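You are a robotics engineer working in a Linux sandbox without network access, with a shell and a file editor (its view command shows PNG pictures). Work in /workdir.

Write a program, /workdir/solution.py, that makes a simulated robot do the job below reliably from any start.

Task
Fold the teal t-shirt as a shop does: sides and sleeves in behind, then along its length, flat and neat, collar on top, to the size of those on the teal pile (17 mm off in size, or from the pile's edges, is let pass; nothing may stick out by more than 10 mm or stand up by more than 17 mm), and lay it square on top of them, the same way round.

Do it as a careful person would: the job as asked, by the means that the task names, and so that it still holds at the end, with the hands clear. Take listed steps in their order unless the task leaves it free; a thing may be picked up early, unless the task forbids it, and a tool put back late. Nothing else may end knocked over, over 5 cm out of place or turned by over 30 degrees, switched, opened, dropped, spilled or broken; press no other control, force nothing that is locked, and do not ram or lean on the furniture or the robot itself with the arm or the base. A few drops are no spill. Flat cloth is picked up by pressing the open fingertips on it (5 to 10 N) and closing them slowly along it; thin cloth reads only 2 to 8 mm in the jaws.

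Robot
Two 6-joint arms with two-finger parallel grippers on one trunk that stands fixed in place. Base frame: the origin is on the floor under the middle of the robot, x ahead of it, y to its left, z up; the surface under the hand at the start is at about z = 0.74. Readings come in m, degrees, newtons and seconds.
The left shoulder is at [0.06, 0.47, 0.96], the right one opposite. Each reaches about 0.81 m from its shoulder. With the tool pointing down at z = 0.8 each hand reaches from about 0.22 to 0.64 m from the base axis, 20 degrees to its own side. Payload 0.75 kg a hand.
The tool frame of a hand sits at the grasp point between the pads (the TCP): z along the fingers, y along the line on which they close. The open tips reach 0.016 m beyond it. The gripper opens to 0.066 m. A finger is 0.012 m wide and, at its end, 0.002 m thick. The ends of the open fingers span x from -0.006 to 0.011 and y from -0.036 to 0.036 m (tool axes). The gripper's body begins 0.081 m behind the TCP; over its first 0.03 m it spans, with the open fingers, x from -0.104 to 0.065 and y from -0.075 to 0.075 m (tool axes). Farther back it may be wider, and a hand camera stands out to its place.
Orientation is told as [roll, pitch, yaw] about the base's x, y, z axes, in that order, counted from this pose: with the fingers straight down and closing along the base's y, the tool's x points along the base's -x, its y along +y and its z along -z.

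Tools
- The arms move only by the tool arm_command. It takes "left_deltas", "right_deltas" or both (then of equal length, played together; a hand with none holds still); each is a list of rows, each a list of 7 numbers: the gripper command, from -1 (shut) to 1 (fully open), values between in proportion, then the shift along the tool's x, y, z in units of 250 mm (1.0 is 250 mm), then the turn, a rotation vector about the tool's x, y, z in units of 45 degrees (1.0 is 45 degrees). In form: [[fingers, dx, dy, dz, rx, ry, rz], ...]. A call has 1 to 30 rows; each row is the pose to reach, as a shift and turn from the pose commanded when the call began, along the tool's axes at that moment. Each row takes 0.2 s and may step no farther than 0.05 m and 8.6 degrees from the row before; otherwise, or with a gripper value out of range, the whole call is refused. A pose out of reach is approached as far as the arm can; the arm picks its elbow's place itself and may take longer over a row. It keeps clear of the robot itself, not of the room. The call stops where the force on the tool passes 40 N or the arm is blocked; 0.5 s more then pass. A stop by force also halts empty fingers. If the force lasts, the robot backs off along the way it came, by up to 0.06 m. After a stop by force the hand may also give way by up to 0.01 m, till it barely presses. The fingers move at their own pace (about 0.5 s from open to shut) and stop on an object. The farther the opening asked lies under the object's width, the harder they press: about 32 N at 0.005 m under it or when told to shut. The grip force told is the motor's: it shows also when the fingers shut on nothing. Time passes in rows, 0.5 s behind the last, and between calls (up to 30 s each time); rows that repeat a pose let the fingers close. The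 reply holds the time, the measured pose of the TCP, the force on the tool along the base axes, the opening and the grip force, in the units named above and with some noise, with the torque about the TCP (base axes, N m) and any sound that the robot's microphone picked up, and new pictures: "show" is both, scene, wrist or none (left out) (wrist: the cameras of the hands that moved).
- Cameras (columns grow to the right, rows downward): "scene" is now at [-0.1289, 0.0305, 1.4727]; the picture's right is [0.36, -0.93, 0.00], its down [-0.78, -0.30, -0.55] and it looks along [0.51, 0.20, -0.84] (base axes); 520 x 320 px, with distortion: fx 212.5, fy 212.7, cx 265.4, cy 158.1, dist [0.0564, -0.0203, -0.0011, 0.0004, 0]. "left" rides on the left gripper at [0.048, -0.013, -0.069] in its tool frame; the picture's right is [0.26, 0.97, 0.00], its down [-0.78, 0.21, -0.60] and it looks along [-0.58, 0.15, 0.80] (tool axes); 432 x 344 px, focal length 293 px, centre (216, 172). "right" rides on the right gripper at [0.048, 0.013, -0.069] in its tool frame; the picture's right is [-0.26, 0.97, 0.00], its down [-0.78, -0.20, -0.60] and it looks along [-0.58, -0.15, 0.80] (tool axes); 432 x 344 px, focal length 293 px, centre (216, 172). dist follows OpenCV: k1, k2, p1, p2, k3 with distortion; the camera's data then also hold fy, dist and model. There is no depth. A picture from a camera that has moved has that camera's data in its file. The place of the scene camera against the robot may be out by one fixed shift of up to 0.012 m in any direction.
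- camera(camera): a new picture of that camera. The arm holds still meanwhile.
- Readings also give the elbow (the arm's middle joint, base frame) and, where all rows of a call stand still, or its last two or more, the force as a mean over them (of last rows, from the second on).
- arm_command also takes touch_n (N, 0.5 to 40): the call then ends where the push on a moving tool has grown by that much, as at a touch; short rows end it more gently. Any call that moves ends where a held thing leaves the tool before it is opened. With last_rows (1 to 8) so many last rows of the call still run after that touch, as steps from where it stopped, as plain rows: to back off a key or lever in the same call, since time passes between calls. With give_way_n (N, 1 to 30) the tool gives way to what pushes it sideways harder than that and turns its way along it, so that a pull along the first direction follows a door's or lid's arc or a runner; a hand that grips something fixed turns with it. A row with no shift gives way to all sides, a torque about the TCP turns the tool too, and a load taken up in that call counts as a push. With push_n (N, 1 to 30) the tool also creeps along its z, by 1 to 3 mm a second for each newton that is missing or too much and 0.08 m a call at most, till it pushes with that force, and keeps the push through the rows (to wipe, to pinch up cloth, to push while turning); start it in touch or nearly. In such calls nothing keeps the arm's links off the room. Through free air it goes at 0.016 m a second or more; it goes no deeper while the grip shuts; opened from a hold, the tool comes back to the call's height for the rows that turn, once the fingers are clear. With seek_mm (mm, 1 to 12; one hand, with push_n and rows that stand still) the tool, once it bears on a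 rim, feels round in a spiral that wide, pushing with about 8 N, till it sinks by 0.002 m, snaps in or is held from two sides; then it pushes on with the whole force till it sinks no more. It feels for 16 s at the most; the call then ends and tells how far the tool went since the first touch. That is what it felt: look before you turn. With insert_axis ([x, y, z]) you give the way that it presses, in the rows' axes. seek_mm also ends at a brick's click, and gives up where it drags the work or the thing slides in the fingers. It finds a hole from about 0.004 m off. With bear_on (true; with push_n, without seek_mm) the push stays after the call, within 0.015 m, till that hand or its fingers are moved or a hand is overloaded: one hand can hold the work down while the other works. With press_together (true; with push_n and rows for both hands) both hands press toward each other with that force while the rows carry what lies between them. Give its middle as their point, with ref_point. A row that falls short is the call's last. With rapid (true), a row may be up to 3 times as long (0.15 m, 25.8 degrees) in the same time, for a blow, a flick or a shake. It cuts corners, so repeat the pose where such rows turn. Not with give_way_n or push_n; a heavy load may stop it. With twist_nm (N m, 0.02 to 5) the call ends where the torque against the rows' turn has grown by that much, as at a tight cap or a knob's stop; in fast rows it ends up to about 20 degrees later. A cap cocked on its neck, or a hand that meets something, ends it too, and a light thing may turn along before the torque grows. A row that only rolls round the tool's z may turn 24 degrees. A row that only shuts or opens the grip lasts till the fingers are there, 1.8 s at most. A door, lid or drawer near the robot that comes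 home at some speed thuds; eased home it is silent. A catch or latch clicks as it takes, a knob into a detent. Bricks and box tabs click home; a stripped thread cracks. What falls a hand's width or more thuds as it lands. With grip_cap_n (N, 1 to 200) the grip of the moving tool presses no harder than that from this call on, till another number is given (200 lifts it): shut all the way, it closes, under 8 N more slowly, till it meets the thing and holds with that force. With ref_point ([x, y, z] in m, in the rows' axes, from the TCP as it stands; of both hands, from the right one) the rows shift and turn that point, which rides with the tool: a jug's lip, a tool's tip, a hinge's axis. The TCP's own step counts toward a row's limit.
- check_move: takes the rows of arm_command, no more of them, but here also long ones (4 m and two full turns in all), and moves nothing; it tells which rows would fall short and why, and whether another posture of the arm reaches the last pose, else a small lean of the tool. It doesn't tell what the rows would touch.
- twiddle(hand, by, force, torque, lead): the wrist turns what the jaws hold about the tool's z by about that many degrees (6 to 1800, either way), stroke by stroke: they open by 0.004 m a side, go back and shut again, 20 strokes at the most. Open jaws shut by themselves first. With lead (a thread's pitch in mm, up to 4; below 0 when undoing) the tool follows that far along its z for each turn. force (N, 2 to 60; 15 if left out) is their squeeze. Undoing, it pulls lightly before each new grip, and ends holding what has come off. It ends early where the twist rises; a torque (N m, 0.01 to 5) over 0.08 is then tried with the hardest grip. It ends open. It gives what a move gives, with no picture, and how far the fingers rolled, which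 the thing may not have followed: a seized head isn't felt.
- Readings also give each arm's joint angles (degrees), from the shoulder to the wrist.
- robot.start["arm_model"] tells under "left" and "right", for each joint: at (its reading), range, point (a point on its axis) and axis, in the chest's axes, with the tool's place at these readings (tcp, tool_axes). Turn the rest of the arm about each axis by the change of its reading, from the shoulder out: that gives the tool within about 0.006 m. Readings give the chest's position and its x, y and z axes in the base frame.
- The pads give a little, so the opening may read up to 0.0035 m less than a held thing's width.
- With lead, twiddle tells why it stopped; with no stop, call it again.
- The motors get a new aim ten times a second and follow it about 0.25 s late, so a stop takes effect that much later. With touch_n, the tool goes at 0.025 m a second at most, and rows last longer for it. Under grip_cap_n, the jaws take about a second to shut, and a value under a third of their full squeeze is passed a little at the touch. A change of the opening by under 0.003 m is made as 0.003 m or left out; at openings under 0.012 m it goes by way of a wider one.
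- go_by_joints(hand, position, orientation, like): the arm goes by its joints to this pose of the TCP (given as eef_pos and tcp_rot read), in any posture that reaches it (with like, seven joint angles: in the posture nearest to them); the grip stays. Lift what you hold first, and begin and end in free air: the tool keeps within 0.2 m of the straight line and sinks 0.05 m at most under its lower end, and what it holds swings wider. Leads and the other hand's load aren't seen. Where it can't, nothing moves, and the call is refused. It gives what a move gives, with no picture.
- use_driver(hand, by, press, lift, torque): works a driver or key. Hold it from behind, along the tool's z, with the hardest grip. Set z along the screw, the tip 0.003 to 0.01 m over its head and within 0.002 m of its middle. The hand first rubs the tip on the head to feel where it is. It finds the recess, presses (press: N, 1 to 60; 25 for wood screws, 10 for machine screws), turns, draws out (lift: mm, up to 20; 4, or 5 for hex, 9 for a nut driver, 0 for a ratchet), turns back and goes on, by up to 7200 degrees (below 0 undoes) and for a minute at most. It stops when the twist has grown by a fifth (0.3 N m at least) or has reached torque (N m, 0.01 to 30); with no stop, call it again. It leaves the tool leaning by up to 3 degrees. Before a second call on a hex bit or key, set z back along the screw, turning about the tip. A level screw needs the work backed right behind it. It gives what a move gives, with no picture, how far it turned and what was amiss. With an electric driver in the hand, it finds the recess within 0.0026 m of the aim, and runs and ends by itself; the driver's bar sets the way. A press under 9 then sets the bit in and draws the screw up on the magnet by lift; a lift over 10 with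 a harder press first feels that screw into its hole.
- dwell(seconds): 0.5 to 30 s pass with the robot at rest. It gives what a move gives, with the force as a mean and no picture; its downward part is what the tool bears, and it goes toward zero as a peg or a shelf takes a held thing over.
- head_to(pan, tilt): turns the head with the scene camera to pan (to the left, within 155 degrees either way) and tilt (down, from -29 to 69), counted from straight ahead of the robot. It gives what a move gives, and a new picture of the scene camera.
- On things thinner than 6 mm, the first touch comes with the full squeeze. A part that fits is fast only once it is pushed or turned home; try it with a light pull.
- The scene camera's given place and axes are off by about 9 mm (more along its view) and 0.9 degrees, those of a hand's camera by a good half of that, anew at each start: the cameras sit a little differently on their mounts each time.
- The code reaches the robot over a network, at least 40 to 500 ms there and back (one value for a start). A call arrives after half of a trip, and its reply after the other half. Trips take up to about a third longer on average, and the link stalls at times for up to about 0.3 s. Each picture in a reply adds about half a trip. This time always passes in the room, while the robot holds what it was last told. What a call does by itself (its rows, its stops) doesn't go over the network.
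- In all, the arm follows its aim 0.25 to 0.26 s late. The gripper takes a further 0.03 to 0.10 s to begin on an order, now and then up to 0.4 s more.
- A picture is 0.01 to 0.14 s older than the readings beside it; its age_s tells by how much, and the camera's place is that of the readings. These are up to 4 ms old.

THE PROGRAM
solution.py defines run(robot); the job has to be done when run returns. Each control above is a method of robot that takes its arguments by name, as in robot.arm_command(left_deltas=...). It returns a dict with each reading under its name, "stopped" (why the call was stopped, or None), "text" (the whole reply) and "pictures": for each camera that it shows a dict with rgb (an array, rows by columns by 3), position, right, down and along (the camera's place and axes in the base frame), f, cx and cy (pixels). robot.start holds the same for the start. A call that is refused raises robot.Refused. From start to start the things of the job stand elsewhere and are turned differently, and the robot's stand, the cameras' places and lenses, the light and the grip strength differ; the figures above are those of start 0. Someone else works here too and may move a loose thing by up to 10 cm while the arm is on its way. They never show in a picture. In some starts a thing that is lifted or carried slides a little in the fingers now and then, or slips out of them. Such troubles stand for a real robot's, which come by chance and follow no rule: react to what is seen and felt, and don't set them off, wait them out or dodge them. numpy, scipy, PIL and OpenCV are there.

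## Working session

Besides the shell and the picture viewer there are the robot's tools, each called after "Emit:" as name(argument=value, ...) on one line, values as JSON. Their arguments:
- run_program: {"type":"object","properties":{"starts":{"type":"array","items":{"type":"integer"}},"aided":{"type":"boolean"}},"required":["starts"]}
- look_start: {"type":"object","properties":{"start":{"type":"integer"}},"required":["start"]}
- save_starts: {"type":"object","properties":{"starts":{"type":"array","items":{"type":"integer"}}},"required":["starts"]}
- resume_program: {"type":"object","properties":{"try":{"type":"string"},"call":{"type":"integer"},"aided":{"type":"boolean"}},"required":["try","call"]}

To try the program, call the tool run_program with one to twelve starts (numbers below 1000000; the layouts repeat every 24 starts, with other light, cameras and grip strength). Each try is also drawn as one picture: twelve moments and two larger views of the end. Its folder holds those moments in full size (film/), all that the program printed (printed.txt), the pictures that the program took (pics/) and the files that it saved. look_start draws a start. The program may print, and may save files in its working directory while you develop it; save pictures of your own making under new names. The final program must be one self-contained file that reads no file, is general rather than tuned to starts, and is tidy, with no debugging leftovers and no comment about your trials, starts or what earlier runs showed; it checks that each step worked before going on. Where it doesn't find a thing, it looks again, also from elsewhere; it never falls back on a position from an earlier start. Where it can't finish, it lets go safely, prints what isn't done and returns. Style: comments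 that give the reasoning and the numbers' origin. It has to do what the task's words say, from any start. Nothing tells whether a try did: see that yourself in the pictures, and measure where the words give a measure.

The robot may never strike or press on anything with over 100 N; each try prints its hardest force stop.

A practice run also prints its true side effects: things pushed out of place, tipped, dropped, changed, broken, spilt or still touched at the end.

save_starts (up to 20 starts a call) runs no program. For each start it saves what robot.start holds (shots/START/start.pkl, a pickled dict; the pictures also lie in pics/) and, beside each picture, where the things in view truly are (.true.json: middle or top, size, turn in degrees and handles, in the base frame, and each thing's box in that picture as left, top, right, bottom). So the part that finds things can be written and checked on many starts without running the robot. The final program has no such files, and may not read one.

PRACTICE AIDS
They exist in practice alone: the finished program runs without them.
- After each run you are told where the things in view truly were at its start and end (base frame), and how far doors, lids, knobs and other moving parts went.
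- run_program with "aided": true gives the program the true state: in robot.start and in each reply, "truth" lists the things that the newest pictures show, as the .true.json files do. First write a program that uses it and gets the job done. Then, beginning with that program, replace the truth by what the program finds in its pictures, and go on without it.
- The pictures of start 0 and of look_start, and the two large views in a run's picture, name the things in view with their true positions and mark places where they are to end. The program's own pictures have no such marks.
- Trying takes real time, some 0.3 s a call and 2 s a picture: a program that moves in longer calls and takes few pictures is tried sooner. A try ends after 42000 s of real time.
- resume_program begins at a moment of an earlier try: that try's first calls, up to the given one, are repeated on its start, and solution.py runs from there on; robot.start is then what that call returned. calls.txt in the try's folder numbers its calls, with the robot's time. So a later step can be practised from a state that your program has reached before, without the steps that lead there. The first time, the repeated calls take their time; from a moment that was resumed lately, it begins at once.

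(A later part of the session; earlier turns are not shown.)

```bash
cd /workdir && sed -n 1,270p src/c_job.py
```

```text
# ---------------------------------------------------------------- the job

PILE_WIDTH, PILE_LENGTH, PILE_HEIGHT = 0.189, 0.229, 0.062
HALF_BODY, SHIRT_LENGTH = 0.1625, 0.44

# A corner to pinch: where the scene camera sees it, the direction in which it is the outermost bit,
# the way from it to the middle of the grip, the direction of the outer finger, how the hand stands,
# the height of its outline, the most that the jaws may read, and whether it is a rounded right angle.
Corner = namedtuple('Corner', 'place outward inset outer yaw pitch roll opening height thickest shape stack',
                    defaults=[0.0, 0.0, 0.04, 0.004, 0.02, 'pointed', 0.0])


class Frame(namedtuple('Frame', 'origin along')):
    """A level frame; `across` points to the left of `along`."""

    @property
    def across(self):
        return left_of(self.along)

    def at(self, along, across):
        return self.origin + along * self.along + across * self.across

    def of(self, points):
        return (np.asarray(points)[..., :2] - self.origin) @ np.column_stack([self.along, self.across])

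    def turn_to(self, other):
        return wrap(heading(other.along) - heading(self.along))

    def toward(self, other, share):
        return Frame(self.origin + (other.origin - self.origin) * share,
                     direction(heading(self.along) + self.turn_to(other) * share))


# Where both hands reach the pile's near edge, and also a folded shirt that lies beyond it.
BENCH = Frame(np.array([0.345, 0.0]), direction(0))


def print_frame(hills):
    """The frame of a folded shirt, toward its collar, by its print.

    On the pile's shirts the hills lie 50 mm behind the middle. They taper toward the collar, and
    their long axis is 1.9 degrees off the shirt's width.
    """
    middle = hills.mean(0)
    up = np.linalg.svd(hills - middle, full_matrices=False)[2][1]
    along = direction(heading(up * np.sign(np.sum(((hills - middle) @ up) ** 3))) + 1.9)
    return Frame(middle + 0.05 * along, along)


def pile_corners(pile, margin=0.0):
    return np.array([pile.at(a * (PILE_LENGTH / 2 + margin), b * (PILE_WIDTH / 2 + margin)) for a in (-1, 1) for b in (-1, 1)])


def scooping(pose, corner, share):
    """The hand closed to this share of its opening.

    At the edge of a stack the inner fingertip stays on top and the hand rolls over it, so that the
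    outer one keeps to the table and takes the lowest layer along.
    """
    gap = share * pose.gap
    if not corner.stack:
        return pose._replace(gap=gap)
    first, now = (math.asin(corner.stack / max(g, 2 * corner.stack)) for g in (pose.gap, gap))
    inward = (pose.gap * math.cos(first) - gap * math.cos(now)) / 2
    down = (corner.stack - max(gap, 0.012) * math.sin(now)) / 2
    return Pose(pose.tip - np.append(inward * corner.outer, down), leaned(pose.axes, corner.outer, math.degrees(now - first)), gap)


class Job:
    def __init__(self, robot):
        self.robot = robot
        self.arms = Arms(robot)
        self.correction = {camera: np.zeros(6) for camera in ('scene', *HANDS)}
        self.pile = self.home = None
        self.laid = None        # once the shirt lies on the pile: the pile's frame within that of the shirt's print

    # ---- looking

    def view(self, camera):
        return View(self.arms.reading['pictures'][camera], self.correction[camera])

    def look_down(self, place, height):
        """The right hand's view from 0.38 m straight above; the hand is turned round, as its camera looks ahead."""
        axes = pitched(bearing('right', place) - 150, -37)
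        camera = axes @ np.array([0.048, 0.013, -0.069 - TIP])
        station = {'right': Pose(over(place, height + 0.38) - camera, axes, OPEN)}
        self.arms.move(station, station, show='wrist')
        return self.view('right')

    def stand_back(self, *before, hands=HANDS):
        """Takes the hands up and aside, where they hide neither the shirt nor the pile."""
        aside = {h: Pose(np.array([0.3, 0.45 * SIDE[h], 1.12]), pitched(-20 * SIDE[h], 25), OPEN) for h in hands}
        if self.arms.move(*before, aside, show='scene'):
            return
        for hand in hands:
            self.arms.free(hand, aside[hand])
        self.arms.move(aside, show='scene')

    def shirt(self, height=0.005):
        """The shirt's outline in the newest scene picture."""
        pile = np.array([over(corner, z) for corner in pile_corners(self.pile, 0.02) for z in (0, PILE_HEIGHT)])
        patches = self.view('scene').patches(grid_round((0.56, -0.2), (0.36, 0.65), 0.002), height, pile)
        if not patches or area(patches[0]) < 0.008:
            raise Trouble('the shirt is not in view')
        return patches[0]

    def calibrate(self):
        """Finds how the cameras sit, by showing them the shut fingertips at places all over the table."""
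        self.stand_back()
        self.arms.reading = self.robot.head_to(pan=-15, tilt=47)
        empty = self.view('scene')
        tips, pixels, close_ups = [], [], {hand: [] for hand in HANDS}
        for places in (((0.27, 0.22), (0.27, -0.15)), ((0.42, 0.2), (0.45, -0.2)), ((0.58, 0.15), (0.6, -0.2)),
                       ((0.55, 0.03), (0.66, -0.42)), ((0.27, 0.05), (0.6, -0.6))):
            station = {h: reaching(h, over(place, 0.12), pitched(-70 * SIDE[h], 30), gap=0.0)
                       for h, place in zip(HANDS, places)}
            self.arms.move(station, station, show='both')
            for hand in HANDS:
                close_ups[hand].append(self.arms.reading['pictures'][hand])
                pixel = fingertip_pixel(self.view('scene'), empty, self.arms.pose(hand))
                if pixel is not None:
                    tips.append(visible_tip(self.arms.pose(hand)))
                    pixels.append(pixel)
        if tips:
            self.correction['scene'] = scene_correction(empty.picture, np.array(tips), np.array(pixels))
        for hand in HANDS:
            self.correction[hand] = wrist_correction(close_ups[hand], self.arms.pose(hand))
        self.stand_back()

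    def folded(self, height, near=None):
        """The frame of the folded shirt nearest to a place, or else of the one that is best centred on its print."""
        view = self.view('scene')
        found = [(print_frame(hills), outline.mean(0) if near is None else near)
                 for outline in view.patches(grid_round((0.5, -0.2), (0.36, 0.65), 0.002), height) if area(outline) > 0.015
                 for hills in white_hills(view, outline, height)]
        found = [(np.linalg.norm(frame.origin - place), frame) for frame, place in found]
        if not found or min(found)[0] > 0.15:
            raise Trouble('no folded shirt with its print on top is in view')
        return min(found)[1]

    def find_pile(self, near=None):
        if self.laid is None:
            self.pile = self.folded(PILE_HEIGHT - 0.003, near)
        else:
            top = self.folded(PILE_HEIGHT + 0.018, near)
            self.pile = Frame(top.at(*self.laid.origin), direction(heading(top.along) + heading(self.laid.along)))

    # ---- gripping

    def grip_axes(self, hand, corner, place, roll):
        return leaned(level(hand, over(place, 0.002), corner.yaw, abs(corner.pitch)), corner.outer, roll)

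    def corner_close_up(self, hand, corner):
        """The corner as the hand's own camera sees it, or None."""
        window = 0.05 if corner.shape == 'rounded' else 0.035
        patches = self.view(hand).patches(grid_round(corner.place, 0.07, 0.001), corner.height)
        if corner.shape == 'rounded':
            inside = tuple(corner.place - 0.03 * corner.outward)
            patches = sorted(patches, key=lambda p: cv2.pointPolygonTest(p.astype(np.float32), inside, True))[-1:]
        near = [p[np.linalg.norm(p - corner.place, axis=1) < window] for p in patches]
        if not any(len(p) for p in near):
            return None
        near = np.concatenate(near)
        if corner.shape == 'straight':
            offsets = Frame(corner.place, corner.outward).of(near)
            offsets = offsets[np.abs(offsets[:, 1]) < 0.008]
            found = corner.place + max(offsets[:, 0], default=window) * corner.outward
        elif corner.shape == 'rounded':
            sides = [direction(heading(corner.outward) + turn) for turn in (-45, 45)]
            found = sum((near @ side).max() * side for side in sides)
        else:
            found = farthest(near, corner.outward)
        return found if np.linalg.norm(found - corner.place) < window - 0.004 else None

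    def pinch(self, corners, hover=0.035, via=()):
        """Pinches corners off the table, {hand: Corner}; a hand that misses aims anew."""
        arms = self.arms
        corners, places = dict(corners), {}
        for attempt, extra_roll in enumerate((0, 4, -3, 7)):
            axes = {h: self.grip_axes(h, c, c.place + c.inset, c.roll + extra_roll) for h, c in corners.items()}

            def above(height, gap=None):
                return {h: Pose(over(c.place + c.inset, height), axes[h], gap) for h, c in corners.items()}
            arms.move(*([*via, above(hover + 0.04, OPEN)] if attempt == 0 else []), above(hover + 0.007, OPEN), show='wrist')
            for hand, corner in corners.items():
                found = self.corner_close_up(hand, corner)
                if found is None:
                    raise Trouble('a corner is not where it was seen')
                corners[hand] = corner._replace(place=found)
            # The soft joints trail their aim by millimetres: take that out on the way down, twice.
            for height in (0.024, 0.011):
                station = {}
                for hand, corner in corners.items():
                    trail = arms.tip(hand) - arms.aim[hand].tip
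                    lead = axes[hand][:2, 2] * 0.008
                    station[hand] = Pose(over(corner.place + corner.inset - lead, height + corner.stack / 2) - 0.9 * trail, axes[hand], corner.opening)
                arms.move(station, show='wrist' if height < 0.02 else 'none')
            # Press, then close along the table; a hair's shift in each row keeps it to its 0.2 s.
            shares = (0.85, 0.7, 0.55, 0.4, 0.2, 0, 0, 0) if any(c.stack for c in corners.values()) else (0.6, 0.2, 0, 0, 0)
            closing = [{h: scooping(p._replace(tip=p.tip + 0.0006 * (i % 2 == 0) * p.axes[:, 0]), corners[h], share)
                        for h, p in station.items()} for i, share in enumerate(shares)]
            arms.move(*[station] * 3, *closing, push_n=min(6 + attempt, 8), show='both')
            places.update({hand: corner.place for hand, corner in corners.items()})
            for hand, corner in list(corners.items()):
                if not arms.holds(hand):
                    corners[hand] = corner._replace(inset=corner.inset - 0.003 * corner.outer)
                elif arms.reading[hand + '_finger_gap'] > corner.thickest and attempt < 2:
                    corners[hand] = corner._replace(inset=corner.inset + 0.004 * corner.outer)
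                else:
                    del corners[hand]
            if not corners:
                return places
            arms.move({h: Pose(arms.aim[h].tip + 0.012 * UP, arms.aim[h].axes, 0.02) for h in corners})
        raise Trouble('the cloth does not come into the fingers')

    def carry(self, *stations, **options):
        """Moves with cloth in the hands and checks that it is still there."""
        done = self.arms.move(*stations, **options)
        if not all(self.arms.holds(hand) for hand in stations[0]):
            raise Trouble('the cloth slipped out of the fingers')
        if not done:
            raise Trouble('a move was cut short')

    def against_trail(self, station):
        """The station, aimed beyond by as much as the soft joints now trail their aim."""
        return {h: reaching(h, p.tip - 0.9 * (self.arms.tip(h) - self.arms.aim[h].tip), p.axes, gap=p.gap)
                for h, p in station.items()}

    def let_go(self, *sweeps):
        """Opens a little, brushes each hand's pinched end flat by its sweep, and stands back."""
        held = [(hand, self.arms.aim[hand], sweep) for hand, sweep in zip(HANDS, sweeps)]
        self.stand_back(*({h: reaching(h, p.tip + np.append(sweep * share + [0, aside * SIDE[h]], rise), p.axes, gap=gap)
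                           for h, p, sweep in held}
                          for share, rise, aside, gap in ((0, 0.001, 0, 0.012), (0.5, 0.002, 0, 0.025), (1, 0.004, 0, None),
                                                          (1, 0.07, 0, None), (1, 0.14, 0.06, None))))

    # ---- the steps

    def spread(self, ways=(140, -100)):
        """Lifts the heap by its outermost bits, shakes it out and draws it onto the table."""
        heap = self.shirt(0.01)
        corners = {}
        for hand, outward in zip(HANDS, map(direction, ways)):
            place = farthest(heap, outward)
            inward = unit(heap.mean(0) - place)
            yaw = bearing(hand, place)
            corners[hand] = Corner(place, outward, 0.018 * inward, -inward, yaw, pitch=14, opening=0.055)
        self.pinch(corners, hover=0.06)

        def apart(x, half, height, pitch, yaw=50, y=0.0, turn=0):
            return {h: reaching(h, over((x, y) + SIDE[h] * half * direction(90 + turn), height),
                                pitched(turn - SIDE[h] * yaw, pitch)) for h in HANDS}
        off = {h: Pose(self.arms.tip(h) + [0, 0.01 * SIDE[h], 0.09], self.arms.aim[h].axes) for h in HANDS}
        self.carry(off, apart(0.458, 0.18, 0.42, 50), apart(0.458, 0.216, 0.42, 50))
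        shakes = [apart(0.458, 0.206, 0.5, 50), apart(0.458, 0.186, 0.36, 50)] * 2
        self.carry(*shakes, apart(0.458, 0.206, 0.42, 50), apart(0.458, 0.216, 0.42, 50), step=0.149, turn=25, rapid=True)
        self.carry(apart(0.635, 0.214, 0.33, 58, 35, 0.012, -12), apart(0.393, 0.218, 0.055, 20, 50, 0.063, -12),
                   apart(0.315, 0.219, 0.017, 15, 50, 0.08, -12))
        self.let_go(np.zeros(2), np.zeros(2))

    def lay_crosswise(self):
        """Hangs the shirt by one side's cuff and hem corner and draws it face down across the table."""
        outline = self.shirt()
        hem_left, hem_right = farthest(outline, direction(28)), farthest(outline, direction(-52))
        if abs(np.linalg.norm(hem_left - hem_right) - 2 * HALF_BODY) > 0.03:
            raise Trouble('the shirt did not come open')
        leftward = unit(hem_left - hem_right)
        ahead = -left_of(leftward)
        outward = unit(farthest(outline, -leftward) - (hem_right - 0.22 * ahead + 0.05 * leftward))
```

```bash
cd /workdir && sed -n 270,530p src/c_job.py
```

```text
        outward = unit(farthest(outline, -leftward) - (hem_right - 0.22 * ahead + 0.05 * leftward))
        cuff = farthest(outline, outward)
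        self.pinch({'left': Corner(cuff, outward, -P['cuff'] * outward, outward, bearing('left', cuff), pitch=14,
                                   opening=0.034, thickest=0.0045),
                    'right': Corner(hem_right, unit(ahead - leftward), 0.007 * leftward - 0.014 * ahead, -leftward, 20)},
                   via=[{'left': reaching('left', over((0.30, 0.0), 0.16), pitched(-60), 15),
                         'right': reaching('right', over((0.52, -0.2), 0.16), pitched(25), 15)}])

        def hanging(x, height, lean=0, hem_ahead=0.0, hem_lower=0.083, twist=0, span=P['span']):
            half = math.sqrt(span ** 2 - hem_lower ** 2) / 2
            return {'left': reaching('left', over((x, 0.01 + half), height), pitched(twist - 75), lean),
                    'right': reaching('right', over((x + hem_ahead, 0.01 - half), height - hem_lower), pitched(-60), lean)}
        off = {h: Pose(self.arms.tip(h) + 0.055 * UP, self.arms.aim[h].axes) for h in HANDS}
        rising = {'left': reaching('left', over((0.31, 0.03), 0.24), pitched(-66), 25),
                  'right': reaching('right', over((0.56, -0.14), 0.18), pitched(0), 25)}
        self.carry(off, rising, hanging(0.46, 0.40, 25, 0.03), hanging(0.50, 0.52, 45), step=0.045, show='scene')
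        # A twist of the cuff lets the shoulders swing open where they still lie over the back.
        self.carry(hanging(0.50, 0.52, 45, twist=80), hanging(0.50, 0.52, 45), show='scene')
        self.carry(hanging(0.70, 0.51, 60), hanging(0.70, 0.47, 60), step=0.04, show='scene')
        self.carry(hanging(0.48, 0.33, 25, 0.015, 0.08, span=P['span2']), hanging(0.25, 0.19, 0, 0.025, 0.072, span=0.32), step=0.04, show='scene')

    def fold_near_side(self):
        """Lays the side that still hangs from the hands over onto the shirt's back."""
        middle = (self.arms.tip('left') + self.arms.tip('right'))[:2] / 2
        point, normal = edge(self.shirt(), np.array([1.0, 0.0]), middle + [0.22, -0.06], 0.08)
        frame = Frame(point - HALF_BODY * normal, -left_of(normal))
        along = frame.of(middle)[0]
        fold, cuff, hem = 0.097, 0.225, 0.142

        def sides(at_cuff, at_hem):
            return {'left': reaching('left', over(frame.at(along - 0.1575, at_cuff[0]), at_cuff[1]), pitched(-90)),
                    'right': reaching('right', over(frame.at(along + 0.1575, at_hem[0]), at_hem[1]), pitched(-80))}
        self.carry(sides((-fold - 0.02, cuff - fold), (-fold - 0.005, hem - fold + 0.005)),
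                   sides((-fold + 0.04, 0.8 * (cuff - fold)), (-fold + 0.015, hem - fold)),
                   sides((cuff - 2 * fold, 0.016), (hem - 2 * fold, 0.014)), step=0.03, show='both')
        self.let_go(0.012 * frame.across, 0.012 * frame.across)

    def press(self, stations, push, step):
        """Presses the fingertips on the shirt and slides them through the stations; the table is slippery."""
        def raised(station):
            return {h: reaching(h, p.tip + 0.09 * UP, p.axes, gap=p.gap) for h, p in station.items()}
        done = (self.arms.move(raised(stations[0]), stations[0])
                and self.arms.move(*[stations[0]] * 9, *stations[1:], stations[-1], step=step, push_n=push, show='both'))
        self.stand_back(raised({h: self.arms.aim[h] for h in stations[0]}), hands=tuple(stations[0]))
        return done

    def body_frame(self, outline):
        """The frame of the crosswise shirt, from its far side seam, with the origin at the collar; and its length."""
        hem = farthest(outline, direction(-45))
        point, normal = edge(outline, np.array([1.0, 0.0]), hem + [0, 0.11], 0.09)
        frame = Frame(point - HALF_BODY * normal, -left_of(normal))
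        ends = frame.of(outline)[:, 0]
        return Frame(frame.at(ends.min(), 0), frame.along), np.ptp(ends)

    def smooth(self):
        """Pulls out the pleat that hanging leaves at the armpit, and brings the far sleeve within reach."""
        frame, length = self.body_frame(self.shirt())
        goal = Frame(np.array([0.365, 0.36]), direction(-90))

        def pressed(frame, length):
            return {'left': Pose(over(frame.at(0.055, 0.01), 0.014), pitched(-50), 0.0),
                    'right': Pose(over(frame.at(length - 0.06, 0.01), 0.014), pitched(50), 0.0)}
        self.press([pressed(frame, length), pressed(goal, SHIRT_LENGTH + P['pull'])], 6, 0.015)

    def near_fold_frame(self):
        outline = self.shirt()
        middle = (outline.min(0) + outline.max(0)) / 2
        point, normal = edge(outline, np.array([-1.0, 0.0]), middle, 0.18)
        return outline, Frame(point - normal * PILE_WIDTH / 2, left_of(normal))

    def fold_far_side(self):
        """Folds the far side and its sleeve in, so that a strip as wide as the pile is left."""
        outline, frame = self.near_fold_frame()
        along, across = frame.along, frame.across
        to_cuff, to_hem = unit(across - 0.35 * along), unit(across + along)
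        hem_part = outline[frame.of(outline)[:, 0] > 0.1]
        yaw = heading(along)
        self.pinch({'left': Corner(farthest(outline, to_cuff), to_cuff, -P['fcuff'] * to_cuff, to_cuff, yaw + 20, roll=3,
                                   opening=0.034, thickest=0.0045),
                    'right': Corner(farthest(hem_part, to_hem), to_hem, -0.007 * across - 0.014 * along, across, yaw, roll=2)})
        _, frame = self.near_fold_frame()
        (cuff_along, cuff), (hem_along, hem) = (frame.of(self.arms.tip(hand)) for hand in HANDS)
        # The strip tapers a little, so that its hem half will lie hidden under its collar half.
        cuff_end, hem_fold = 2 * P['fold'] - cuff, P['hemfold']
        hem_end = 2 * hem_fold - hem

        def sides(at_cuff, at_hem, twist, lean):
            return {'left': reaching('left', over(frame.at(cuff_along, at_cuff[0]), at_cuff[1]),
                                     leaned(pitched(yaw + twist), -across, lean)),
                    'right': reaching('right', over(frame.at(hem_along, at_hem[0]), at_hem[1]), leaned(pitched(yaw + lean / 2), -across, lean))}
        self.carry(sides((cuff - 0.04, 0.055), (hem - 0.012, 0.035), 15, 0), sides((hem_fold, 0.11), (hem_fold + 0.005, 0.072), 0, 0),
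                   sides((cuff_end + 0.06, 0.08), (hem_end + 0.025, 0.058), -5, P['flean'] / 2), step=0.035)
        self.carry(self.against_trail(sides((cuff_end, P['fhigh']), (hem_end, 0.015), -6, P['flean'])), step=0.03, show='both')
        self.let_go(-P['fsweep'] * unit(across + 0.3 * along), -0.02 * across)

    def rectangle(self, along, reach, height=0.006):
        """The folded shirt's frame, length and width; along is roughly its long direction."""
        outline = self.shirt(height)
        middle = outline.mean(0)
        (left, left_normal), (right, right_normal) = (edge(outline, side * left_of(along), middle, reach) for side in (1, -1))
        frame = Frame((left + right) / 2, -left_of(unit(left_normal - right_normal)))
        ends = frame.of(outline)[:, 0]
        return (Frame(frame.at((ends.min() + ends.max()) / 2, 0), frame.along), np.ptp(ends),
                (left - right) @ frame.across)

    def fold_length(self):
        """Lays the hem half over the sleeves, so that they stay in when the shirt is turned over."""
        outline = self.shirt()
        frame, length, width = self.rectangle(direction(-90), 0.17)
        # The left hand reaches only the near corner, and only aslant; pitched, it also clears the right one.
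        yaw = {hand: heading(frame.along) + 90 - 35 * SIDE[hand] for hand in HANDS}
        corners = {}
        for hand, pitch in zip(HANDS, (26, 0)):
            aside = -SIDE[hand] * frame.across
            corners[hand] = Corner(farthest(outline, unit(frame.along + aside)), unit(frame.along + aside),
                                   -P['bite'] * frame.along - P['lat'] * aside, direction(yaw[hand] - 90), yaw[hand], pitch, roll=2)
        places = self.pinch(corners, via=[{h: Pose(over(c.place + [0, 0.1 * SIDE[h]], 0.16), pitched(c.yaw, c.pitch)) for h, c in corners.items()}])
        left, right = (frame.of(self.arms.tip(hand)) for hand in HANDS)
        start, (askew, half) = (left + right) / 2, (right - left) / 2
        bite = np.mean([frame.of(place)[0] for place in places.values()]) - start[0] + 0.019
        say('GRIPS', left, right, length, width, bite)

        def hem(frame, along, height, slope, lean):
            """The grip that is nearer the hem's edge leads in the cloth's own direction, or the strip would hang askew."""
            ahead, up = askew * direction(slope)
            return {h: reaching(h, over(frame.at(along - SIDE[h] * ahead, -SIDE[h] * (half + 0.003)), height - SIDE[h] * up),
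                                leaned(pitched(yaw[h], pitch), -SIDE[h] * frame.along, turn))
                    for h, pitch, turn in zip(HANDS, (P['lpitch'], 0), lean)}
        # The hands share too little room for the whole fold, so they first draw the strip toward them.
        frame = Frame(frame.at(*start), frame.along)
        self.carry(hem(frame, 0.02, 0.1, 50, (8, 0)), step=0.035)
        self.carry(self.against_trail(hem(frame, frame.origin[1] + P['back'], 0.225, 75, (18, 0))), step=0.035, show='both')
        outline = self.shirt()
        tips = frame.at(frame.of(outline)[:, 0].min(), 0)
        point, normal = edge(outline, -frame.across, tips + 0.1 * frame.along, 0.06)
        collar = Frame(point - normal * width / 2, left_of(normal))
        collar = Frame(collar.at(collar.of(outline)[:, 0].min(), 0), collar.along)
        along = collar.along
        say('COLLAR', short(collar), [collar.of(self.arms.tip(h)) for h in HANDS])
        self.carry(hem(collar, P['short'] + bite + 0.17, 0.22, 90, (12, 0)), hem(collar, P['short'] + bite + 0.05, 0.095, 120, (4, 0)), step=0.04, show='both')
        self.carry(self.against_trail(hem(collar, P['short'] + bite, 0.032, 170, (0, 0))), step=0.03, show='both')
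        say('END', [collar.of(self.arms.tip(h)) for h in HANDS], [self.arms.tip(h)[2] for h in HANDS])
        self.let_go(-P['sweep'] * along, -P['sweep'] * along)

    def slide(self, way, height, push, hands=HANDS, behind=0.0, skew=0, part=0.012):
        """Presses shut fingers on a thing and slides it through the frames of way.

        Two hands stand side by side, this far behind its middle and askew by this angle. They lean
        apart, so pressing brings their tips together; parting them by as much keeps cloth taut.
        """
        frames = [a.toward(b, share) for a, b in zip(way, way[1:]) for share in np.arange(0, 1, 0.2)] + [way[-1]]
        pair = len(hands) - 1
        stations = []
        for i, frame in enumerate(frames):
            yaw, half = heading(frame.along) + skew, 0.065 + part * min(1, i / 2)
            stations.append({h: reaching(h, over(frame.at(-behind, 0) + pair * SIDE[h] * half * direction(yaw + 90), height),
                                         pitched(yaw), 18 * pair, 0.0) for h in hands})
        return self.press(stations, push, 0.03)

    def make_room(self):
        """Slides the pile aside where it stands in the way of the hem."""
        overlap = pile_corners(self.pile)[:, 1].max() + 0.36
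        if overlap > 0:
            goal = Frame(self.pile.origin - [0, overlap + 0.015], self.pile.along)
            self.slide([self.pile, goal], PILE_HEIGHT + 0.012, 10, ('right',))
            self.find_pile(goal.origin)

    def packet(self, along):
        return self.rectangle(along, 0.08, 0.015)

    def stage(self):
        """Turns the folded shirt's collar end toward the robot and slides it out beyond the bench."""
        turned, goal = (Frame(BENCH.at(ahead, 0), BENCH.along) for ahead in (0.135, 0.275))
        self.slide([self.packet(direction(-90))[0], turned], 0.03, 4, behind=0.0, skew=40)
        self.slide([self.packet(direction(5))[0], goal], 0.03, 4, behind=0.02, part=0.006)

    def fetch_pile(self):
        """Slides the pile onto the bench."""
        self.find_pile(self.pile.origin)
        way = [Frame(np.array(place), self.pile.along) for place in ((0.365, -0.28), (0.36, -0.165))]
        self.slide([self.pile, *way], PILE_HEIGHT + 0.012, 10, ('right',))
        self.find_pile(way[-1].origin)
        self.slide([self.pile, Frame(BENCH.at(0, -0.12), BENCH.along), BENCH], PILE_HEIGHT + 0.012, 6)
        self.find_pile(BENCH.origin)

    def turn_onto_pile(self, base=PILE_HEIGHT):
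        """Takes the folded shirt by both shoulders, hem and all, and lays it face up on the pile."""
        arms, pile = self.arms, self.pile if base else BENCH
        shirt, length, _ = self.packet(BENCH.along)

        def holding(frame, half, height, lean=0):
            return {h: reaching(h, over(frame.at(0, half * SIDE[h]), height),
                                leaned(pitched(heading(frame.along) + 90 * SIDE[h], -16), frame.along, lean)) for h in HANDS}
        goal = Frame(pile.at(PILE_LENGTH / 2, 0), pile.along)
        corners = {h: Corner(shirt.at(-length / 2, 0.09 * SIDE[h]), unit(SIDE[h] * shirt.across - shirt.along),
                             P['cbite'] * shirt.along - P['clat'] * SIDE[h] * shirt.across, -shirt.along, heading(shirt.along) + 90 * SIDE[h],
                             pitch=-14, roll=math.degrees(math.asin(P['stack'] / P['copen'])), opening=P['copen'], height=0.008, shape='rounded', stack=P['stack']) for h in HANDS}
        end = Frame(shirt.at(-0.09, 0), shirt.along)
        self.pinch(corners, hover=0.075, via=[holding(end, 0.12, 0.22), holding(end, 0.075, 0.14)])
        left, right = (arms.tip(hand)[:2] for hand in HANDS)
        start, half = Frame((left + right) / 2, -left_of(unit(left - right))), np.linalg.norm(left - right) / 2

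        def at(along, height, lean=0):
            return holding(Frame(goal.at(along, 0), goal.along), half + 0.003, base + height, lean)
        self.carry(holding(start, half, 0.08), at(0.0, 0.16), step=0.04, show='both')
        self.carry(at(-0.12, 0.21), at(-0.25, 0.215), at(-0.19, 0.16, 5), at(-0.115, 0.09, 12), show='both')
        self.carry(self.against_trail(at(-P['cend'], 0.028, P['clean'])), step=0.025, show='both')
        self.let_go(P['csweep'] * goal.along, P['csweep'] * goal.along)
        if base:
            top = self.folded(PILE_HEIGHT + 0.018, pile.origin)
            self.laid = Frame(top.of(pile.origin), direction(top.turn_to(pile)))

    def shove(self, hand, goal):
        """Pushes the pile's lowest shirt toward goal with both open fingertips; False if no side can be reached.

        Pressing on top would slide the folded shirt off; pushed from below, it rides along.
        """
        pile = self.pile
        way = goal.origin - pile.origin
        side = max((-90, 0, 90), key=lambda side: way @ direction(heading(pile.toward(goal, 0.5).along) + side))
        depth, breadth = (PILE_WIDTH / 2, PILE_LENGTH / 2) if side else (PILE_LENGTH / 2, PILE_WIDTH / 2)
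        ahead = way @ direction(heading(pile.toward(goal, 0.5).along) + side)
        if ahead < 0.008:
            return False
        # It follows the fingers up to 25 degrees askew and round a bend of 0.13 m radius.
        stroke = min(ahead, 0.25)
        turn = np.clip(pile.turn_to(goal) * stroke / ahead, *np.degrees([-stroke / 0.13, stroke / 0.13]))
        push = Frame(pile.origin, direction(heading(pile.along) + side + turn / 2))
        skew = np.clip(push.of(goal.origin)[1] / ahead, -0.47, 0.47)
        end = Frame(push.at(stroke, skew * stroke), direction(heading(pile.along) + turn))
        # The line of the push has to pass the middle by the bend's curvature times (0.1 m) squared.
        offset = np.clip(-depth * skew - 0.01 * math.radians(turn) / stroke, 0.045 - breadth, breadth - 0.045)

        def station(share, clear=0.0, height=0.012):
            frame = pile.toward(end, share)
            yaw = heading(frame.along) + side
            return {hand: Pose(over(Frame(frame.origin, direction(yaw)).at(-depth - clear, offset), height), pitched(yaw, 24), OPEN)}
        for pose in (station(0, 0.04, 0.15)[hand], station(0, 0.04)[hand], station(1)[hand]):
            if (slack(hand, pose.tip, pose.axes) < 0 or abs(twist(hand, pose)) > 165
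                    or np.linalg.norm((pose.tip - SHOULDER[hand])[:2]) < 0.22):
                say('NO WAY', side, pose.tip, slack(hand, pose.tip, pose.axes), twist(hand, pose))
                return False
        done = (self.arms.move(station(0, 0.04, 0.15), station(0, 0.04, 0.02))
                and self.arms.move(*map(station, (0, 0.25, 0.5, 0.75, 1, 1)), step=0.02, turn=5))
        last = self.arms.aim[hand]
        back = np.append(-0.03 * direction(heading(end.along) + side), 0.005)
        self.stand_back(*({hand: last._replace(tip=last.tip + back + rise * UP)} for rise in (0, 0.15)), hands=(hand,))
        self.find_pile(end.origin)
        say('SHOVE', side, short(end), short(self.pile))
        return done

    def return_pile(self):
        """Pushes the pile back to its place; the left hand brings it to where the right one gets behind it."""
        if self.pile.origin[1] > -0.1:
            self.shove('left', Frame(self.pile.origin * [1, 0] + [0, -0.195], self.pile.along))
        for _ in range(6):
            if np.linalg.norm(self.home.origin - self.pile.origin) < 0.012 or not self.shove('right', self.home):
                break
        if np.linalg.norm(self.home.origin - self.pile.origin) > 0.04 or abs(self.pile.turn_to(self.home)) > 25:
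            raise Trouble('the pile is not back in its place')
```

```bash
cd /workdir && cat src/z_dev.py && cat exp/n2.py && cat exp/n5.py && cat build.sh && ls exp tools
```

```text
# ======================= development harness (not part of the final program)
import inspect, pickle, time, os
LOGF = open('log.txt', 'w')
def say(*a): print(*[np.round(x, 4).tolist() if isinstance(x, np.ndarray) else x for x in a], file=LOGF, flush=True)
def things(r):
    t = r.get('truth'); return (t['things'] if isinstance(t, dict) else t) or []
def true_shirt(r):
    t = [x for x in things(r) if x['name'] == 'teal t-shirt']; return t[0] if t else None
def variant(batch):
    for k in range(100):
        try: os.close(os.open(f'/tmp/variant_{batch}_{k}', os.O_CREAT | os.O_EXCL)); return k
        except FileExistsError: pass
class Tap:
    def __init__(s, robot):
        s.r = robot; s.start = robot.start; s.Refused = robot.Refused; s.t0 = time.time(); s.log = [('start', dict(robot.start), None)]; s.notes = []
    def __getattr__(s, name):
        def call(**kw):
            f = inspect.currentframe().f_back; names = []; arms = None
            while f and f.f_code.co_name not in ('run', 'core_run'):
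                if f.f_code.co_name == 'move': arms = f.f_locals.get('self'); rows = f.f_locals['rows']; last = f.f_locals['last']
                elif not f.f_code.co_name.startswith(('<', 'wrapped')): names.append(f.f_code.co_name)
                f = f.f_back
            r = getattr(s.r, name)(**kw)
            hs = [h for h in HANDS if h + '_deltas' in kw]
            tag = '.'.join(names[::-1]) + ('!' if 'push_n' in kw else '') + ' ' + ('both' if len(hs) == 2 else hs[0] if hs else name)
            s.log.append((tag, dict(r), {h: tuple(rows[h][last]) for h in hs} if arms else None))
            say(f"[{len(s.log)-1}] {tag} t={r.get('time_s')} real={time.time()-s.t0:.0f}", r.get('stopped') or '', [l for l in r['text'].split('\n') if 'reach' in l or 'sound' in l] or '')
            for h in hs:
                R = tool_axes(r[h + '_tcp_rot']); tip = np.array(r[h + '_eef_pos']) + TIP * R[:, 2]
                m = min(slack(h, p.tip, p.axes) for p in rows[h][1:])
                say('    ', h, 'tip', tip, r[h + '_tcp_rot'], 'err', np.round(1000 * (tip - rows[h][last].tip)).astype(int), 'F', r[h + '_contact_force'], 'gap', r[h + '_finger_gap'], f'!!slack {m:.3f}' if m < -0.002 else '', f"!!j7 {r[h+'_joint angles'][6]}" if abs(r[h+'_joint angles'][6])>168 else '')
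            t = true_shirt(r)
            if t: say('     shirt', t['own_corners'], t['neck'], t['top_z'])
            return r
        return call
    def save(s): pickle.dump(s.log, open('log.pkl', 'wb'))

import glob
def resumed(robot,run):
    for d in glob.glob(f'/workdir/runs/{run}_start*'):
        if f"t={robot.start['time_s']} " not in open(d+'/log.txt').read(): continue
        for i,(t,r,c) in enumerate(pickle.load(open(d+'/log.pkl','rb'))):
            if r['time_s']==robot.start['time_s'] and np.allclose(r['left_eef_pos'],robot.start['left_eef_pos'],atol=0.0006) and np.allclose(r['right_eef_pos'],robot.start['right_eef_pos'],atol=0.0006):
                j=Job(robot); j.correction,p=pickle.load(open(d+'/state.pkl','rb')); j.pile=Frame(*p)
                pickle.dump((j.correction,tuple(j.pile)),open('state.pkl','wb'))
                if c: j.arms.aim.update({h:Pose(*p) for h,p in c.items()})
                j.arms.reading=r
                return j,int(d.split('start')[-1]),t
def tell(j,tag=''):
    r=j.arms.reading; T=true_shirt(r); p=[x for x in things(r) if x['name'].startswith('fold') and x['centre'][2]>0.785]
    if T and p:
        f=Frame(np.array(p[0]['centre'][:2]),direction(p[0]['yaw']+90)); c=np.array(T['corners'])
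        say('TELL',tag,p[0]['centre'],p[0]['yaw'],np.round(1000*np.c_[f.of(c),c[:,2]-0.802]).astype(int).tolist(),T['top_z'])
def slabs(j,tag):
    S=sorted([x for x in things(j.arms.reading) if x['name'].startswith('fold')],key=lambda x:-x['centre'][2])
    say('SLABS',tag,[(x['centre'][0],x['centre'][1],x['yaw']+90) for x in S])
def scan(j,place,height=0.02,back=True):
    axes = pitched(bearing('right', place) - 150, -37)
    camera = axes @ np.array([0.048, 0.013, -0.069 - TIP]); side=np.append(axes[:2,1],0)
    for k in (-1,1):
        st={'right': Pose(over(place, height + 0.33) - camera+0.04*k*side+0.03*np.append(unit(axes[:2,0]),0)*-1, axes, OPEN)}
        j.arms.move(st,st,st,show='wrist')
    if back: j.stand_back()
def _spy(name):
    f=getattr(Job,name)
    def wrapped(self,*a,**k):
        r=f(self,*a,**k); say('  >',name,*[x for x in a if isinstance(x,str)],*([a[1].place] if name=='corner_close_up' else []),'->',short(r)); return r
    setattr(Job,name,wrapped)
def short(r):
    if isinstance(r,Frame): return f"F({r.origin[0]:.3f},{r.origin[1]:.3f},{heading(r.along):.1f})"
    if isinstance(r,tuple): return ' '.join(short(x) for x in r)
    return str(np.round(r,4)) if isinstance(r,(float,np.ndarray)) else str(r)
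for n in ('corner_close_up','rectangle','body_frame','folded'): _spy(n)
def run(robot):
    t=Tap(robot)
    try: job(t)
    except Trouble as e: say('TROUBLE',e); print('TROUBLE',e)
    finally: t.save()
P=dict(span=0.315,span2=0.315,cuff=0.006,pull=0.025,fold=0.0895,hemfold=0.072,flean=16,fcuff=0.006,fhigh=0.022,fsweep=0.035,bite=0.010,lat=0.014,lpitch=26,back=0.195,short=0.018,sweep=0.03,stack=0.012,cbite=0.02,clat=0.024,copen=0.05,cend=0.045,clean=20,csweep=0.06)
def job(robot):
    j,s,t=resumed(robot,'044'); say('variant',s,P)
    j.stand_back()
    j.smooth(); j.fold_far_side()
    j.fold_length(); j.look_down(np.array([0.35,-0.04]),0.02); j.stand_back()
    j.stage(); j.turn_onto_pile(0); j.look_down(BENCH.origin,0.02); j.stand_back()
P=dict(bite=0.008,lat=0.02,opening=0.045,roll=4,lean=20,out=0.60,step=0.045,end=0.035)
def flip(self):
    arms=self.arms
    shirt,length,_=self.packet(BENCH.along)
    def holding(frame, half, height, lean=0):
        return {h: reaching(h, over(frame.at(0, half * SIDE[h]), height),
                            leaned(pitched(heading(frame.along) + (90 - lean / 2) * SIDE[h], -14), -frame.along, lean)) for h in HANDS}
    corners={h:Corner(shirt.at(length/2-0.008,0.09*SIDE[h]),unit(SIDE[h]*shirt.across+shirt.along),-P['bite']*shirt.along-P['lat']*SIDE[h]*shirt.across,
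                      shirt.along,heading(shirt.along)+90*SIDE[h],pitch=-14,roll=P['roll'],opening=P['opening'],height=0.015,shape='rounded') for h in HANDS}
    end=Frame(shirt.at(0.1,0),shirt.along)
    self.pinch(corners,hover=0.075,via=[holding(end,0.12,0.22),holding(end,0.075,0.14)])
    left, right = (arms.tip(hand)[:2] for hand in HANDS)
    start, half = Frame((left + right) / 2, -left_of(unit(left - right))), np.linalg.norm(left - right) / 2
    def at(x,height,lean=0): return holding(Frame(np.array([x,0.0]),direction(0)),half+0.002,height,lean)
    o=P['out']
    self.carry(holding(start,half,0.08),at(start.origin[0]+0.01,0.27),at(o,0.27),step=P['step'],show='both')
    self.carry(at(o-0.02,0.21,5),at(o-0.08,0.15,10),at(o-0.18,0.08,15),step=P['step'],show='both')
    self.carry(self.against_trail(at(o-0.24,0.024,P['lean'])),step=0.025,show='both')
    self.let_go(np.array([-0.02,0]),np.array([-0.02,0]))
def job(robot):
    j,s,t=resumed(robot,'058'); say('variant',s,P)
    f=j.packet(BENCH.along)[0]
    j.slide([Frame(f.at(-0.03,0),f.along),Frame(np.array([0.335,0]),direction(0))],0.03,4,part=0.006)
    j.look_down(np.array([0.365,0]),0.02); j.stand_back()
    flip(j); j.look_down(np.array([0.45,0]),0.02)
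#!/bin/bash
cd /workdir; cat src/a_base.py src/b_vision.py src/c_job.py src/z_dev.py exp/$1.py > solution.py; python3 -m py_compile solution.py && python3 -m pyflakes solution.py 2>/dev/null | grep -v "unused\|multiple" ; rm -f /tmp/variant_$1_*
exp:
c1.py
c2.py
e1.py
e2.py
e3.py
e4.py
e5.py
e6.py
e7.py
e8.py
e9.py
f1.py
f2.py
f3.py
f4.py
g1.py
g2.py
h1.py
h2.py
h3.py
h4.py
k1.py
k2.py
k3.py
lib0.py
lib1.py
lib2.py
m1.py
n1.py
n2.py
n3.py
n4.py
n5.py
params.txt
t1.py
t2.py
t3.py

tools:
core.py
crop.py
cuffs.py
dry.py
dry2.py
dry3.py
dry4.py
lg.sh
miss.py
mont.py
pics.py
pilefit.py
pinches.py
seq.py
snaps.py
t1.py
t2.py
t3.py
t4.py
t5.py
t6.py
top.py
vw.py
zoom.py
```

```bash
cd /workdir && cat tools/dry4.py tools/lg.sh tools/zoom.py tools/pics.py tools/seq.py tools/core.py; grep -n "def tow_onto_pile" -A48 src_old44/c_job.py; cat exp/m1.py
```

```text
import sys; sys.path.insert(0,'tools')
src=open('tools/dry.py').read()
exec(src[:src.index('def go(')].replace("len(sys.argv)>2","False"))
M=Mock(); M.v=True
j=Job(M); j.pile=j.home=BENCH; j.stand_back(); j.corner_close_up=lambda h,c:c.place
out=[None]; j.shirt=lambda *a:out[0]; j.folded=lambda *a:BENCH
HALF=[(0,0.05),(0.03,0.16),(0.095,0.245),(0.17,0.2),(0.15,0.1625),(0.44,0.1625),(0.44,-0.095),(0.02,-0.095),(0,-0.05)]
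STRIP=[(0,0.05),(0.02,0.09),(0.44,0.075),(0.44,-0.095),(0.02,-0.095),(0,-0.05)]
PKG=[(0,0.05),(0.02,0.09),(0.225,0.09),(0.225,-0.095),(0.02,-0.095),(0,-0.05)]
out[0]=poly(Frame(np.array([0.4,0.17]),direction(-88)),HALF); j.smooth()
out[0]=poly(Frame(np.array([0.365,0.35]),direction(-90)),HALF); j.fold_far_side()
out[0]=poly(Frame(np.array([0.365,0.345]),direction(-90)),STRIP)
carry=j.carry
def c2(*a,**k): carry(*a,**k); out[0]=poly(Frame(np.array([0.365,0.1]),direction(-90)),PKG)
j.carry=c2; j.fold_length(); j.carry=carry
def slide(way,*a,**k):
    out[0]=poly(Frame(way[-1].at(-0.112,0),way[-1].along),PKG); return Job.slide(j,way,*a,**k)
j.slide=slide; j.stage(); j.turn_onto_pile()
for t,w in M.worst.items(): print(f'{t:50s}',{k:round(float(v),3) for k,v in w.items()})
#!/bin/bash
# lg.sh RUN regex : compact log of calls whose tag matches
awk -v pat="$2" '/^\[/{on=($0~pat)} on||/^[A-Z]/||/^  >/{print}' /workdir/runs/$1*/log.txt | sed -e 's/job\.//' -e 's/ real=[0-9]*//' -e 's/np.float64//g' -e 's/array//g' | cut -c1-170
# zoom.py RUN [cx cy]: last wrist picture and last scene picture of a run, enlarged round the shirt
exec(open('tools/core.py').read())
ims=[]
for run in sys.argv[1].split(','):
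  for s,L in logs(run):
    T=[true_shirt(r) for _,r,_ in L if true_shirt(r)][-1]; c=np.array(T['centre'])
    print(run,s,'size',T.get('size'),'top',T['top_z'],'corners',T.get('corners'))
    for cam,R in (('right',120),('scene',45)):
        ps=[r['pictures'][cam] for _,r,_ in L if cam in (r.get('pictures') or {})]
        p=ps[-1]; u,v=View(p).pixels(c)
        M=np.array([[280/R,0,280-u*280/R],[0,280/R,280-v*280/R]]); ims.append(cv2.warpAffine(np.ascontiguousarray(p['rgb'][...,::-1]),M,(560,560),flags=cv2.INTER_CUBIC))
mont(ims,min(len(ims),4),'v/a.png',1.0,['']*len(ims))
# pics.py out cols scale run cam tagregex[:k] [starts]   -> montage of pictures in log.pkl; cam 'top' = rectified scene
import sys,pickle,re,glob,os,cv2,numpy as np
sys.path.insert(0,'/workdir/tools')
from mont import mont
from vw import topv
out,cols,scale,run=sys.argv[1],int(sys.argv[2]),float(sys.argv[3]),sys.argv[4]
specs=sys.argv[5].split(',')
ds=sorted(glob.glob(f'/workdir/runs/{run}_start*'),key=lambda d:int(d.split('start')[-1]))
if len(sys.argv)>6: ds=[f'/workdir/runs/{run}_start{s}' for s in sys.argv[6].split(',')]
box=list(map(float,os.environ.get('BOX','0.18,0.72,-0.29,0.29').split(',')))
crop=os.environ.get('CROP')
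ims=[];labs=[]
for d in ds:
    try: L=pickle.load(open(d+'/log.pkl','rb'))
    except Exception as e: continue
    v=open(d+'/log.txt').readline().split()[1:2]
    for sp in specs:
        cam,tag,*k=sp.split(':')
        c={'top':'scene','s':'scene','l':'left','r':'right','tl':'left','tr':'right'}[cam]
        hits=[(t,r['pictures'][c]) for t,r,_ in L if re.search(tag,t) and c in (r.get('pictures') or {})]
        if k:
            try: hits=[hits[int(k[0])]]
            except IndexError: hits=[]
        if not hits and len(specs)>1 and ims: ims.append(np.zeros_like(ims[-1])); labs.append('')
        for t,p in hits:
            p=dict(p); p['rgb']=np.ascontiguousarray(p['rgb'][...,::-1])
            if cam[0]=='t': im=topv(p,float(os.environ.get('Z',0.745)),*box,res=0.002/scale)
            else:
                im=p['rgb']
                if crop: x0,y0,x1,y1=map(int,crop.split(',')); im=im[y0:y1,x0:x1]
                im=cv2.resize(im,None,fx=scale,fy=scale,interpolation=cv2.INTER_AREA if scale<1 else cv2.INTER_CUBIC)
            ims.append(im); labs.append(f"s{d.split('start')[-1]} v{''.join(v)} {t}")
mont(ims,cols,out,1.0,labs)
# seq.py out cols scale 'cam:tag[:k],...' dir dir ...   montage over explicit run dirs (prefix numbers)
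import sys,pickle,re,glob,os,cv2,numpy as np
sys.path.insert(0,'/workdir/tools')
from mont import mont
from vw import topv
out,cols,scale=sys.argv[1],int(sys.argv[2]),float(sys.argv[3]); specs=sys.argv[4].split(',')
box=list(map(float,os.environ.get('BOX','0.18,0.72,-0.29,0.29').split(',')))
ims=[];labs=[]
for pre in sys.argv[5:]:
  for d in sorted(glob.glob(f'/workdir/runs/{pre}*'),key=lambda d:int(d.split('start')[-1])):
    try: L=pickle.load(open(d+'/log.pkl','rb'))
    except Exception: continue
    for sp in specs:
        cam,tag,*k=sp.split(':')
        c={'top':'scene','s':'scene','l':'left','r':'right','tl':'left','tr':'right'}[cam]
        hits=[(t,r['pictures'][c]) for t,r,_ in L if re.search(tag,t) and c in (r.get('pictures') or {})]
        if k:
            try: hits=[hits[int(k[0])]]
            except IndexError: hits=[]
            if not hits: ims.append(np.zeros((10,10,3),np.uint8)); labs.append('')
        for t,p in hits:
            p=dict(p); p['rgb']=np.ascontiguousarray(p['rgb'][...,::-1])
            im=topv(p,float(os.environ.get('Z',0.75)),*box,res=0.002/scale) if cam[0]=='t' else cv2.resize(p['rgb'],None,fx=scale*0.75,fy=scale*0.75,interpolation=cv2.INTER_AREA)
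            ims.append(im); labs.append(f"{os.path.basename(d).replace('_start',' s')} {t.replace('job.','')}")
mont(ims,cols,out,1.0,labs)
import glob,pickle,numpy as np,cv2,sys
sys.path.insert(0,'/workdir/tools')
from mont import mont
for f in sorted(glob.glob('/workdir/src/[a-y]_*.py')): exec(compile(open(f).read(),f,'exec'))
def logs(run,starts=None):
    for d in sorted(glob.glob(f'/workdir/runs/{run}_start*'),key=lambda d:int(d.split('start')[-1])):
        s=int(d.split('start')[-1])
        if starts and s not in starts: continue
        try: yield s,pickle.load(open(d+'/log.pkl','rb'))
        except FileNotFoundError: pass
def things(r):
    t = r.get('truth'); return (t['things'] if isinstance(t, dict) else t) or []
def true_shirt(r):
    t = [x for x in things(r) if x['name'] == 'teal t-shirt']; return t[0] if t else None
def true_pile(L):
    for _,r,_ in L:
        for x in things(r):
            if x['name'].startswith('folded') and x['centre'][2]>0.785: return x
def pose_of(r,h):
    R=tool_axes(r[h+'_tcp_rot']); return Pose(np.array(r[h+'_eef_pos'])+TIP*R[:,2],R)
np.set_printoptions(precision=4,suppress=True,linewidth=200)
421:    def tow_onto_pile(self):
422-        """Takes the folded shirt by both ends of its crease and tows it onto the pile."""
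423-        arms, pile = self.arms, self.pile
424-        shirt = self.package(BENCH.at(0.275, 0))
425-        say('SHIRT', short(shirt), 'PILE', short(self.pile))
426-
427-        def crease_ends(frame, height):
428-            return {h: Corner(frame.at(-0.115, 0.09 * SIDE[h]), unit(SIDE[h] * frame.across - frame.along),
429-                              P['bite'] * frame.along - 0.02 * SIDE[h] * frame.across, -frame.along,
430-                              heading(frame.along) + 90 * SIDE[h], pitch=-14, roll=2, opening=0.045, height=height, shape='rounded')
431-                    for h in HANDS}
432-
433-        def holding(frame, half, height, lean=0):
434-            return {h: reaching(h, over(frame.at(0, half * SIDE[h]), height),
435-                                leaned(pitched(heading(frame.along) + (90 - lean / 2) * SIDE[h], -14), -frame.along, lean)) for h in HANDS}
436-        # The pile's corners are looked at from where the hands will let go, so the arms' own errors cancel.
437-        edge_ = Frame(pile.at(-0.11, 0), pile.along)
438-        arms.move(holding(edge_, 0.12, 0.22), *[holding(edge_, 0.065, 0.125)] * 2, show='wrist')
439-        ends = [self.corner_close_up(hand, corner) for hand, corner in crease_ends(pile, 0.052).items()]
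440-        if any(end is None for end in ends):
441-            raise Trouble('the pile is not where it was seen')
442-        goal = Frame((ends[0] + ends[1]) / 2, pile.along)
443-        corners = crease_ends(shirt, 0.015)
444-        self.pinch(corners, hover=0.075, via=[holding(Frame(shirt.at(-0.12, 0), shirt.along), 0.075, 0.14)])
445-        left, right = (arms.tip(hand)[:2] for hand in HANDS)
446-        start, half = Frame((left + right) / 2, -left_of(unit(left - right))), np.linalg.norm(left - right) / 2
447-
448-        def at(along, height, lean=0):
449-            return holding(Frame(goal.at(along, 0), goal.along), half, height, lean)
450-        self.carry(holding(start, half, 0.07), at(0.255, 0.13), at(0.19, P['high'], 10), step=0.025, show='both')
451-        tell(self, 'edge')
452-        self.carry(at(0.09, P['high'], 15), step=0.025, show='both')
453-        tell(self, 'mid')
454-        self.carry(at(0.03, 0.12, P['lean']), at(P['end'], 0.085, P['lean']), step=0.02, show='both')
455-        tell(self, 'down')
456-        self.let_go(-0.012 * goal.along)
457-        top = self.folded(PILE_HEIGHT + 0.018, pile.origin)
458-        self.laid = Frame(top.of(pile.origin), direction(top.turn_to(pile)))
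459-
460-    def shove(self, hand, goal):
461-        """Pushes the pile's lowest shirt toward goal with both open fingertips; False if no side can be reached.
462-
463-        Pressing on top would slide the folded shirt off; pushed from below, it rides along.
464-        """
465-        pile = self.pile
466-        way = goal.origin - pile.origin
467-        side = max((-90, 0, 90), key=lambda side: way @ direction(heading(pile.toward(goal, 0.5).along) + side))
468-        depth, breadth = (PILE_WIDTH / 2, PILE_LENGTH / 2) if side else (PILE_LENGTH / 2, PILE_WIDTH / 2)
469-        ahead = way @ direction(heading(pile.toward(goal, 0.5).along) + side)
import re
def job(robot):
    j,s,t=resumed(robot,'04[4-9]'); j.stand_back(); a=j.arms
    a.move({'left':Pose(np.array([0.45,0.2,0.9]),pitched(10,0),OPEN),'right':Pose(np.array([0.3,-0.05,0.9]),pitched(10,20),OPEN)})
    for ry,rp in ((10,10),(10,20),(10,30),(30,20),(45,20)):
      for ly,lp in ((10,-10),(10,0),(10,10),(-10,0),(-25,10)):
            line=[]
            for sp in (0.11,0.125,0.14,0.155,0.17):
                R=Pose(np.array([0.31,0.05,0.76]),pitched(ry,rp),0.0); Lf=Pose(R.tip+sp*np.append(direction(10),0),pitched(ly,lp),0.0)
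                r=robot.r.check_move(right_deltas=[a._row(a.aim['right'],R)],left_deltas=[a._row(a.aim['left'],Lf)]); tx=r['text']
                line.append('ok' if 'short' not in tx else re.findall(r'row 1: ([^;]*);',tx)[0][-12:]+max(re.findall(r'short by ([0-9.]+)',tx)))
            say(ry,rp,ly,lp,line)
    say(tx)
```

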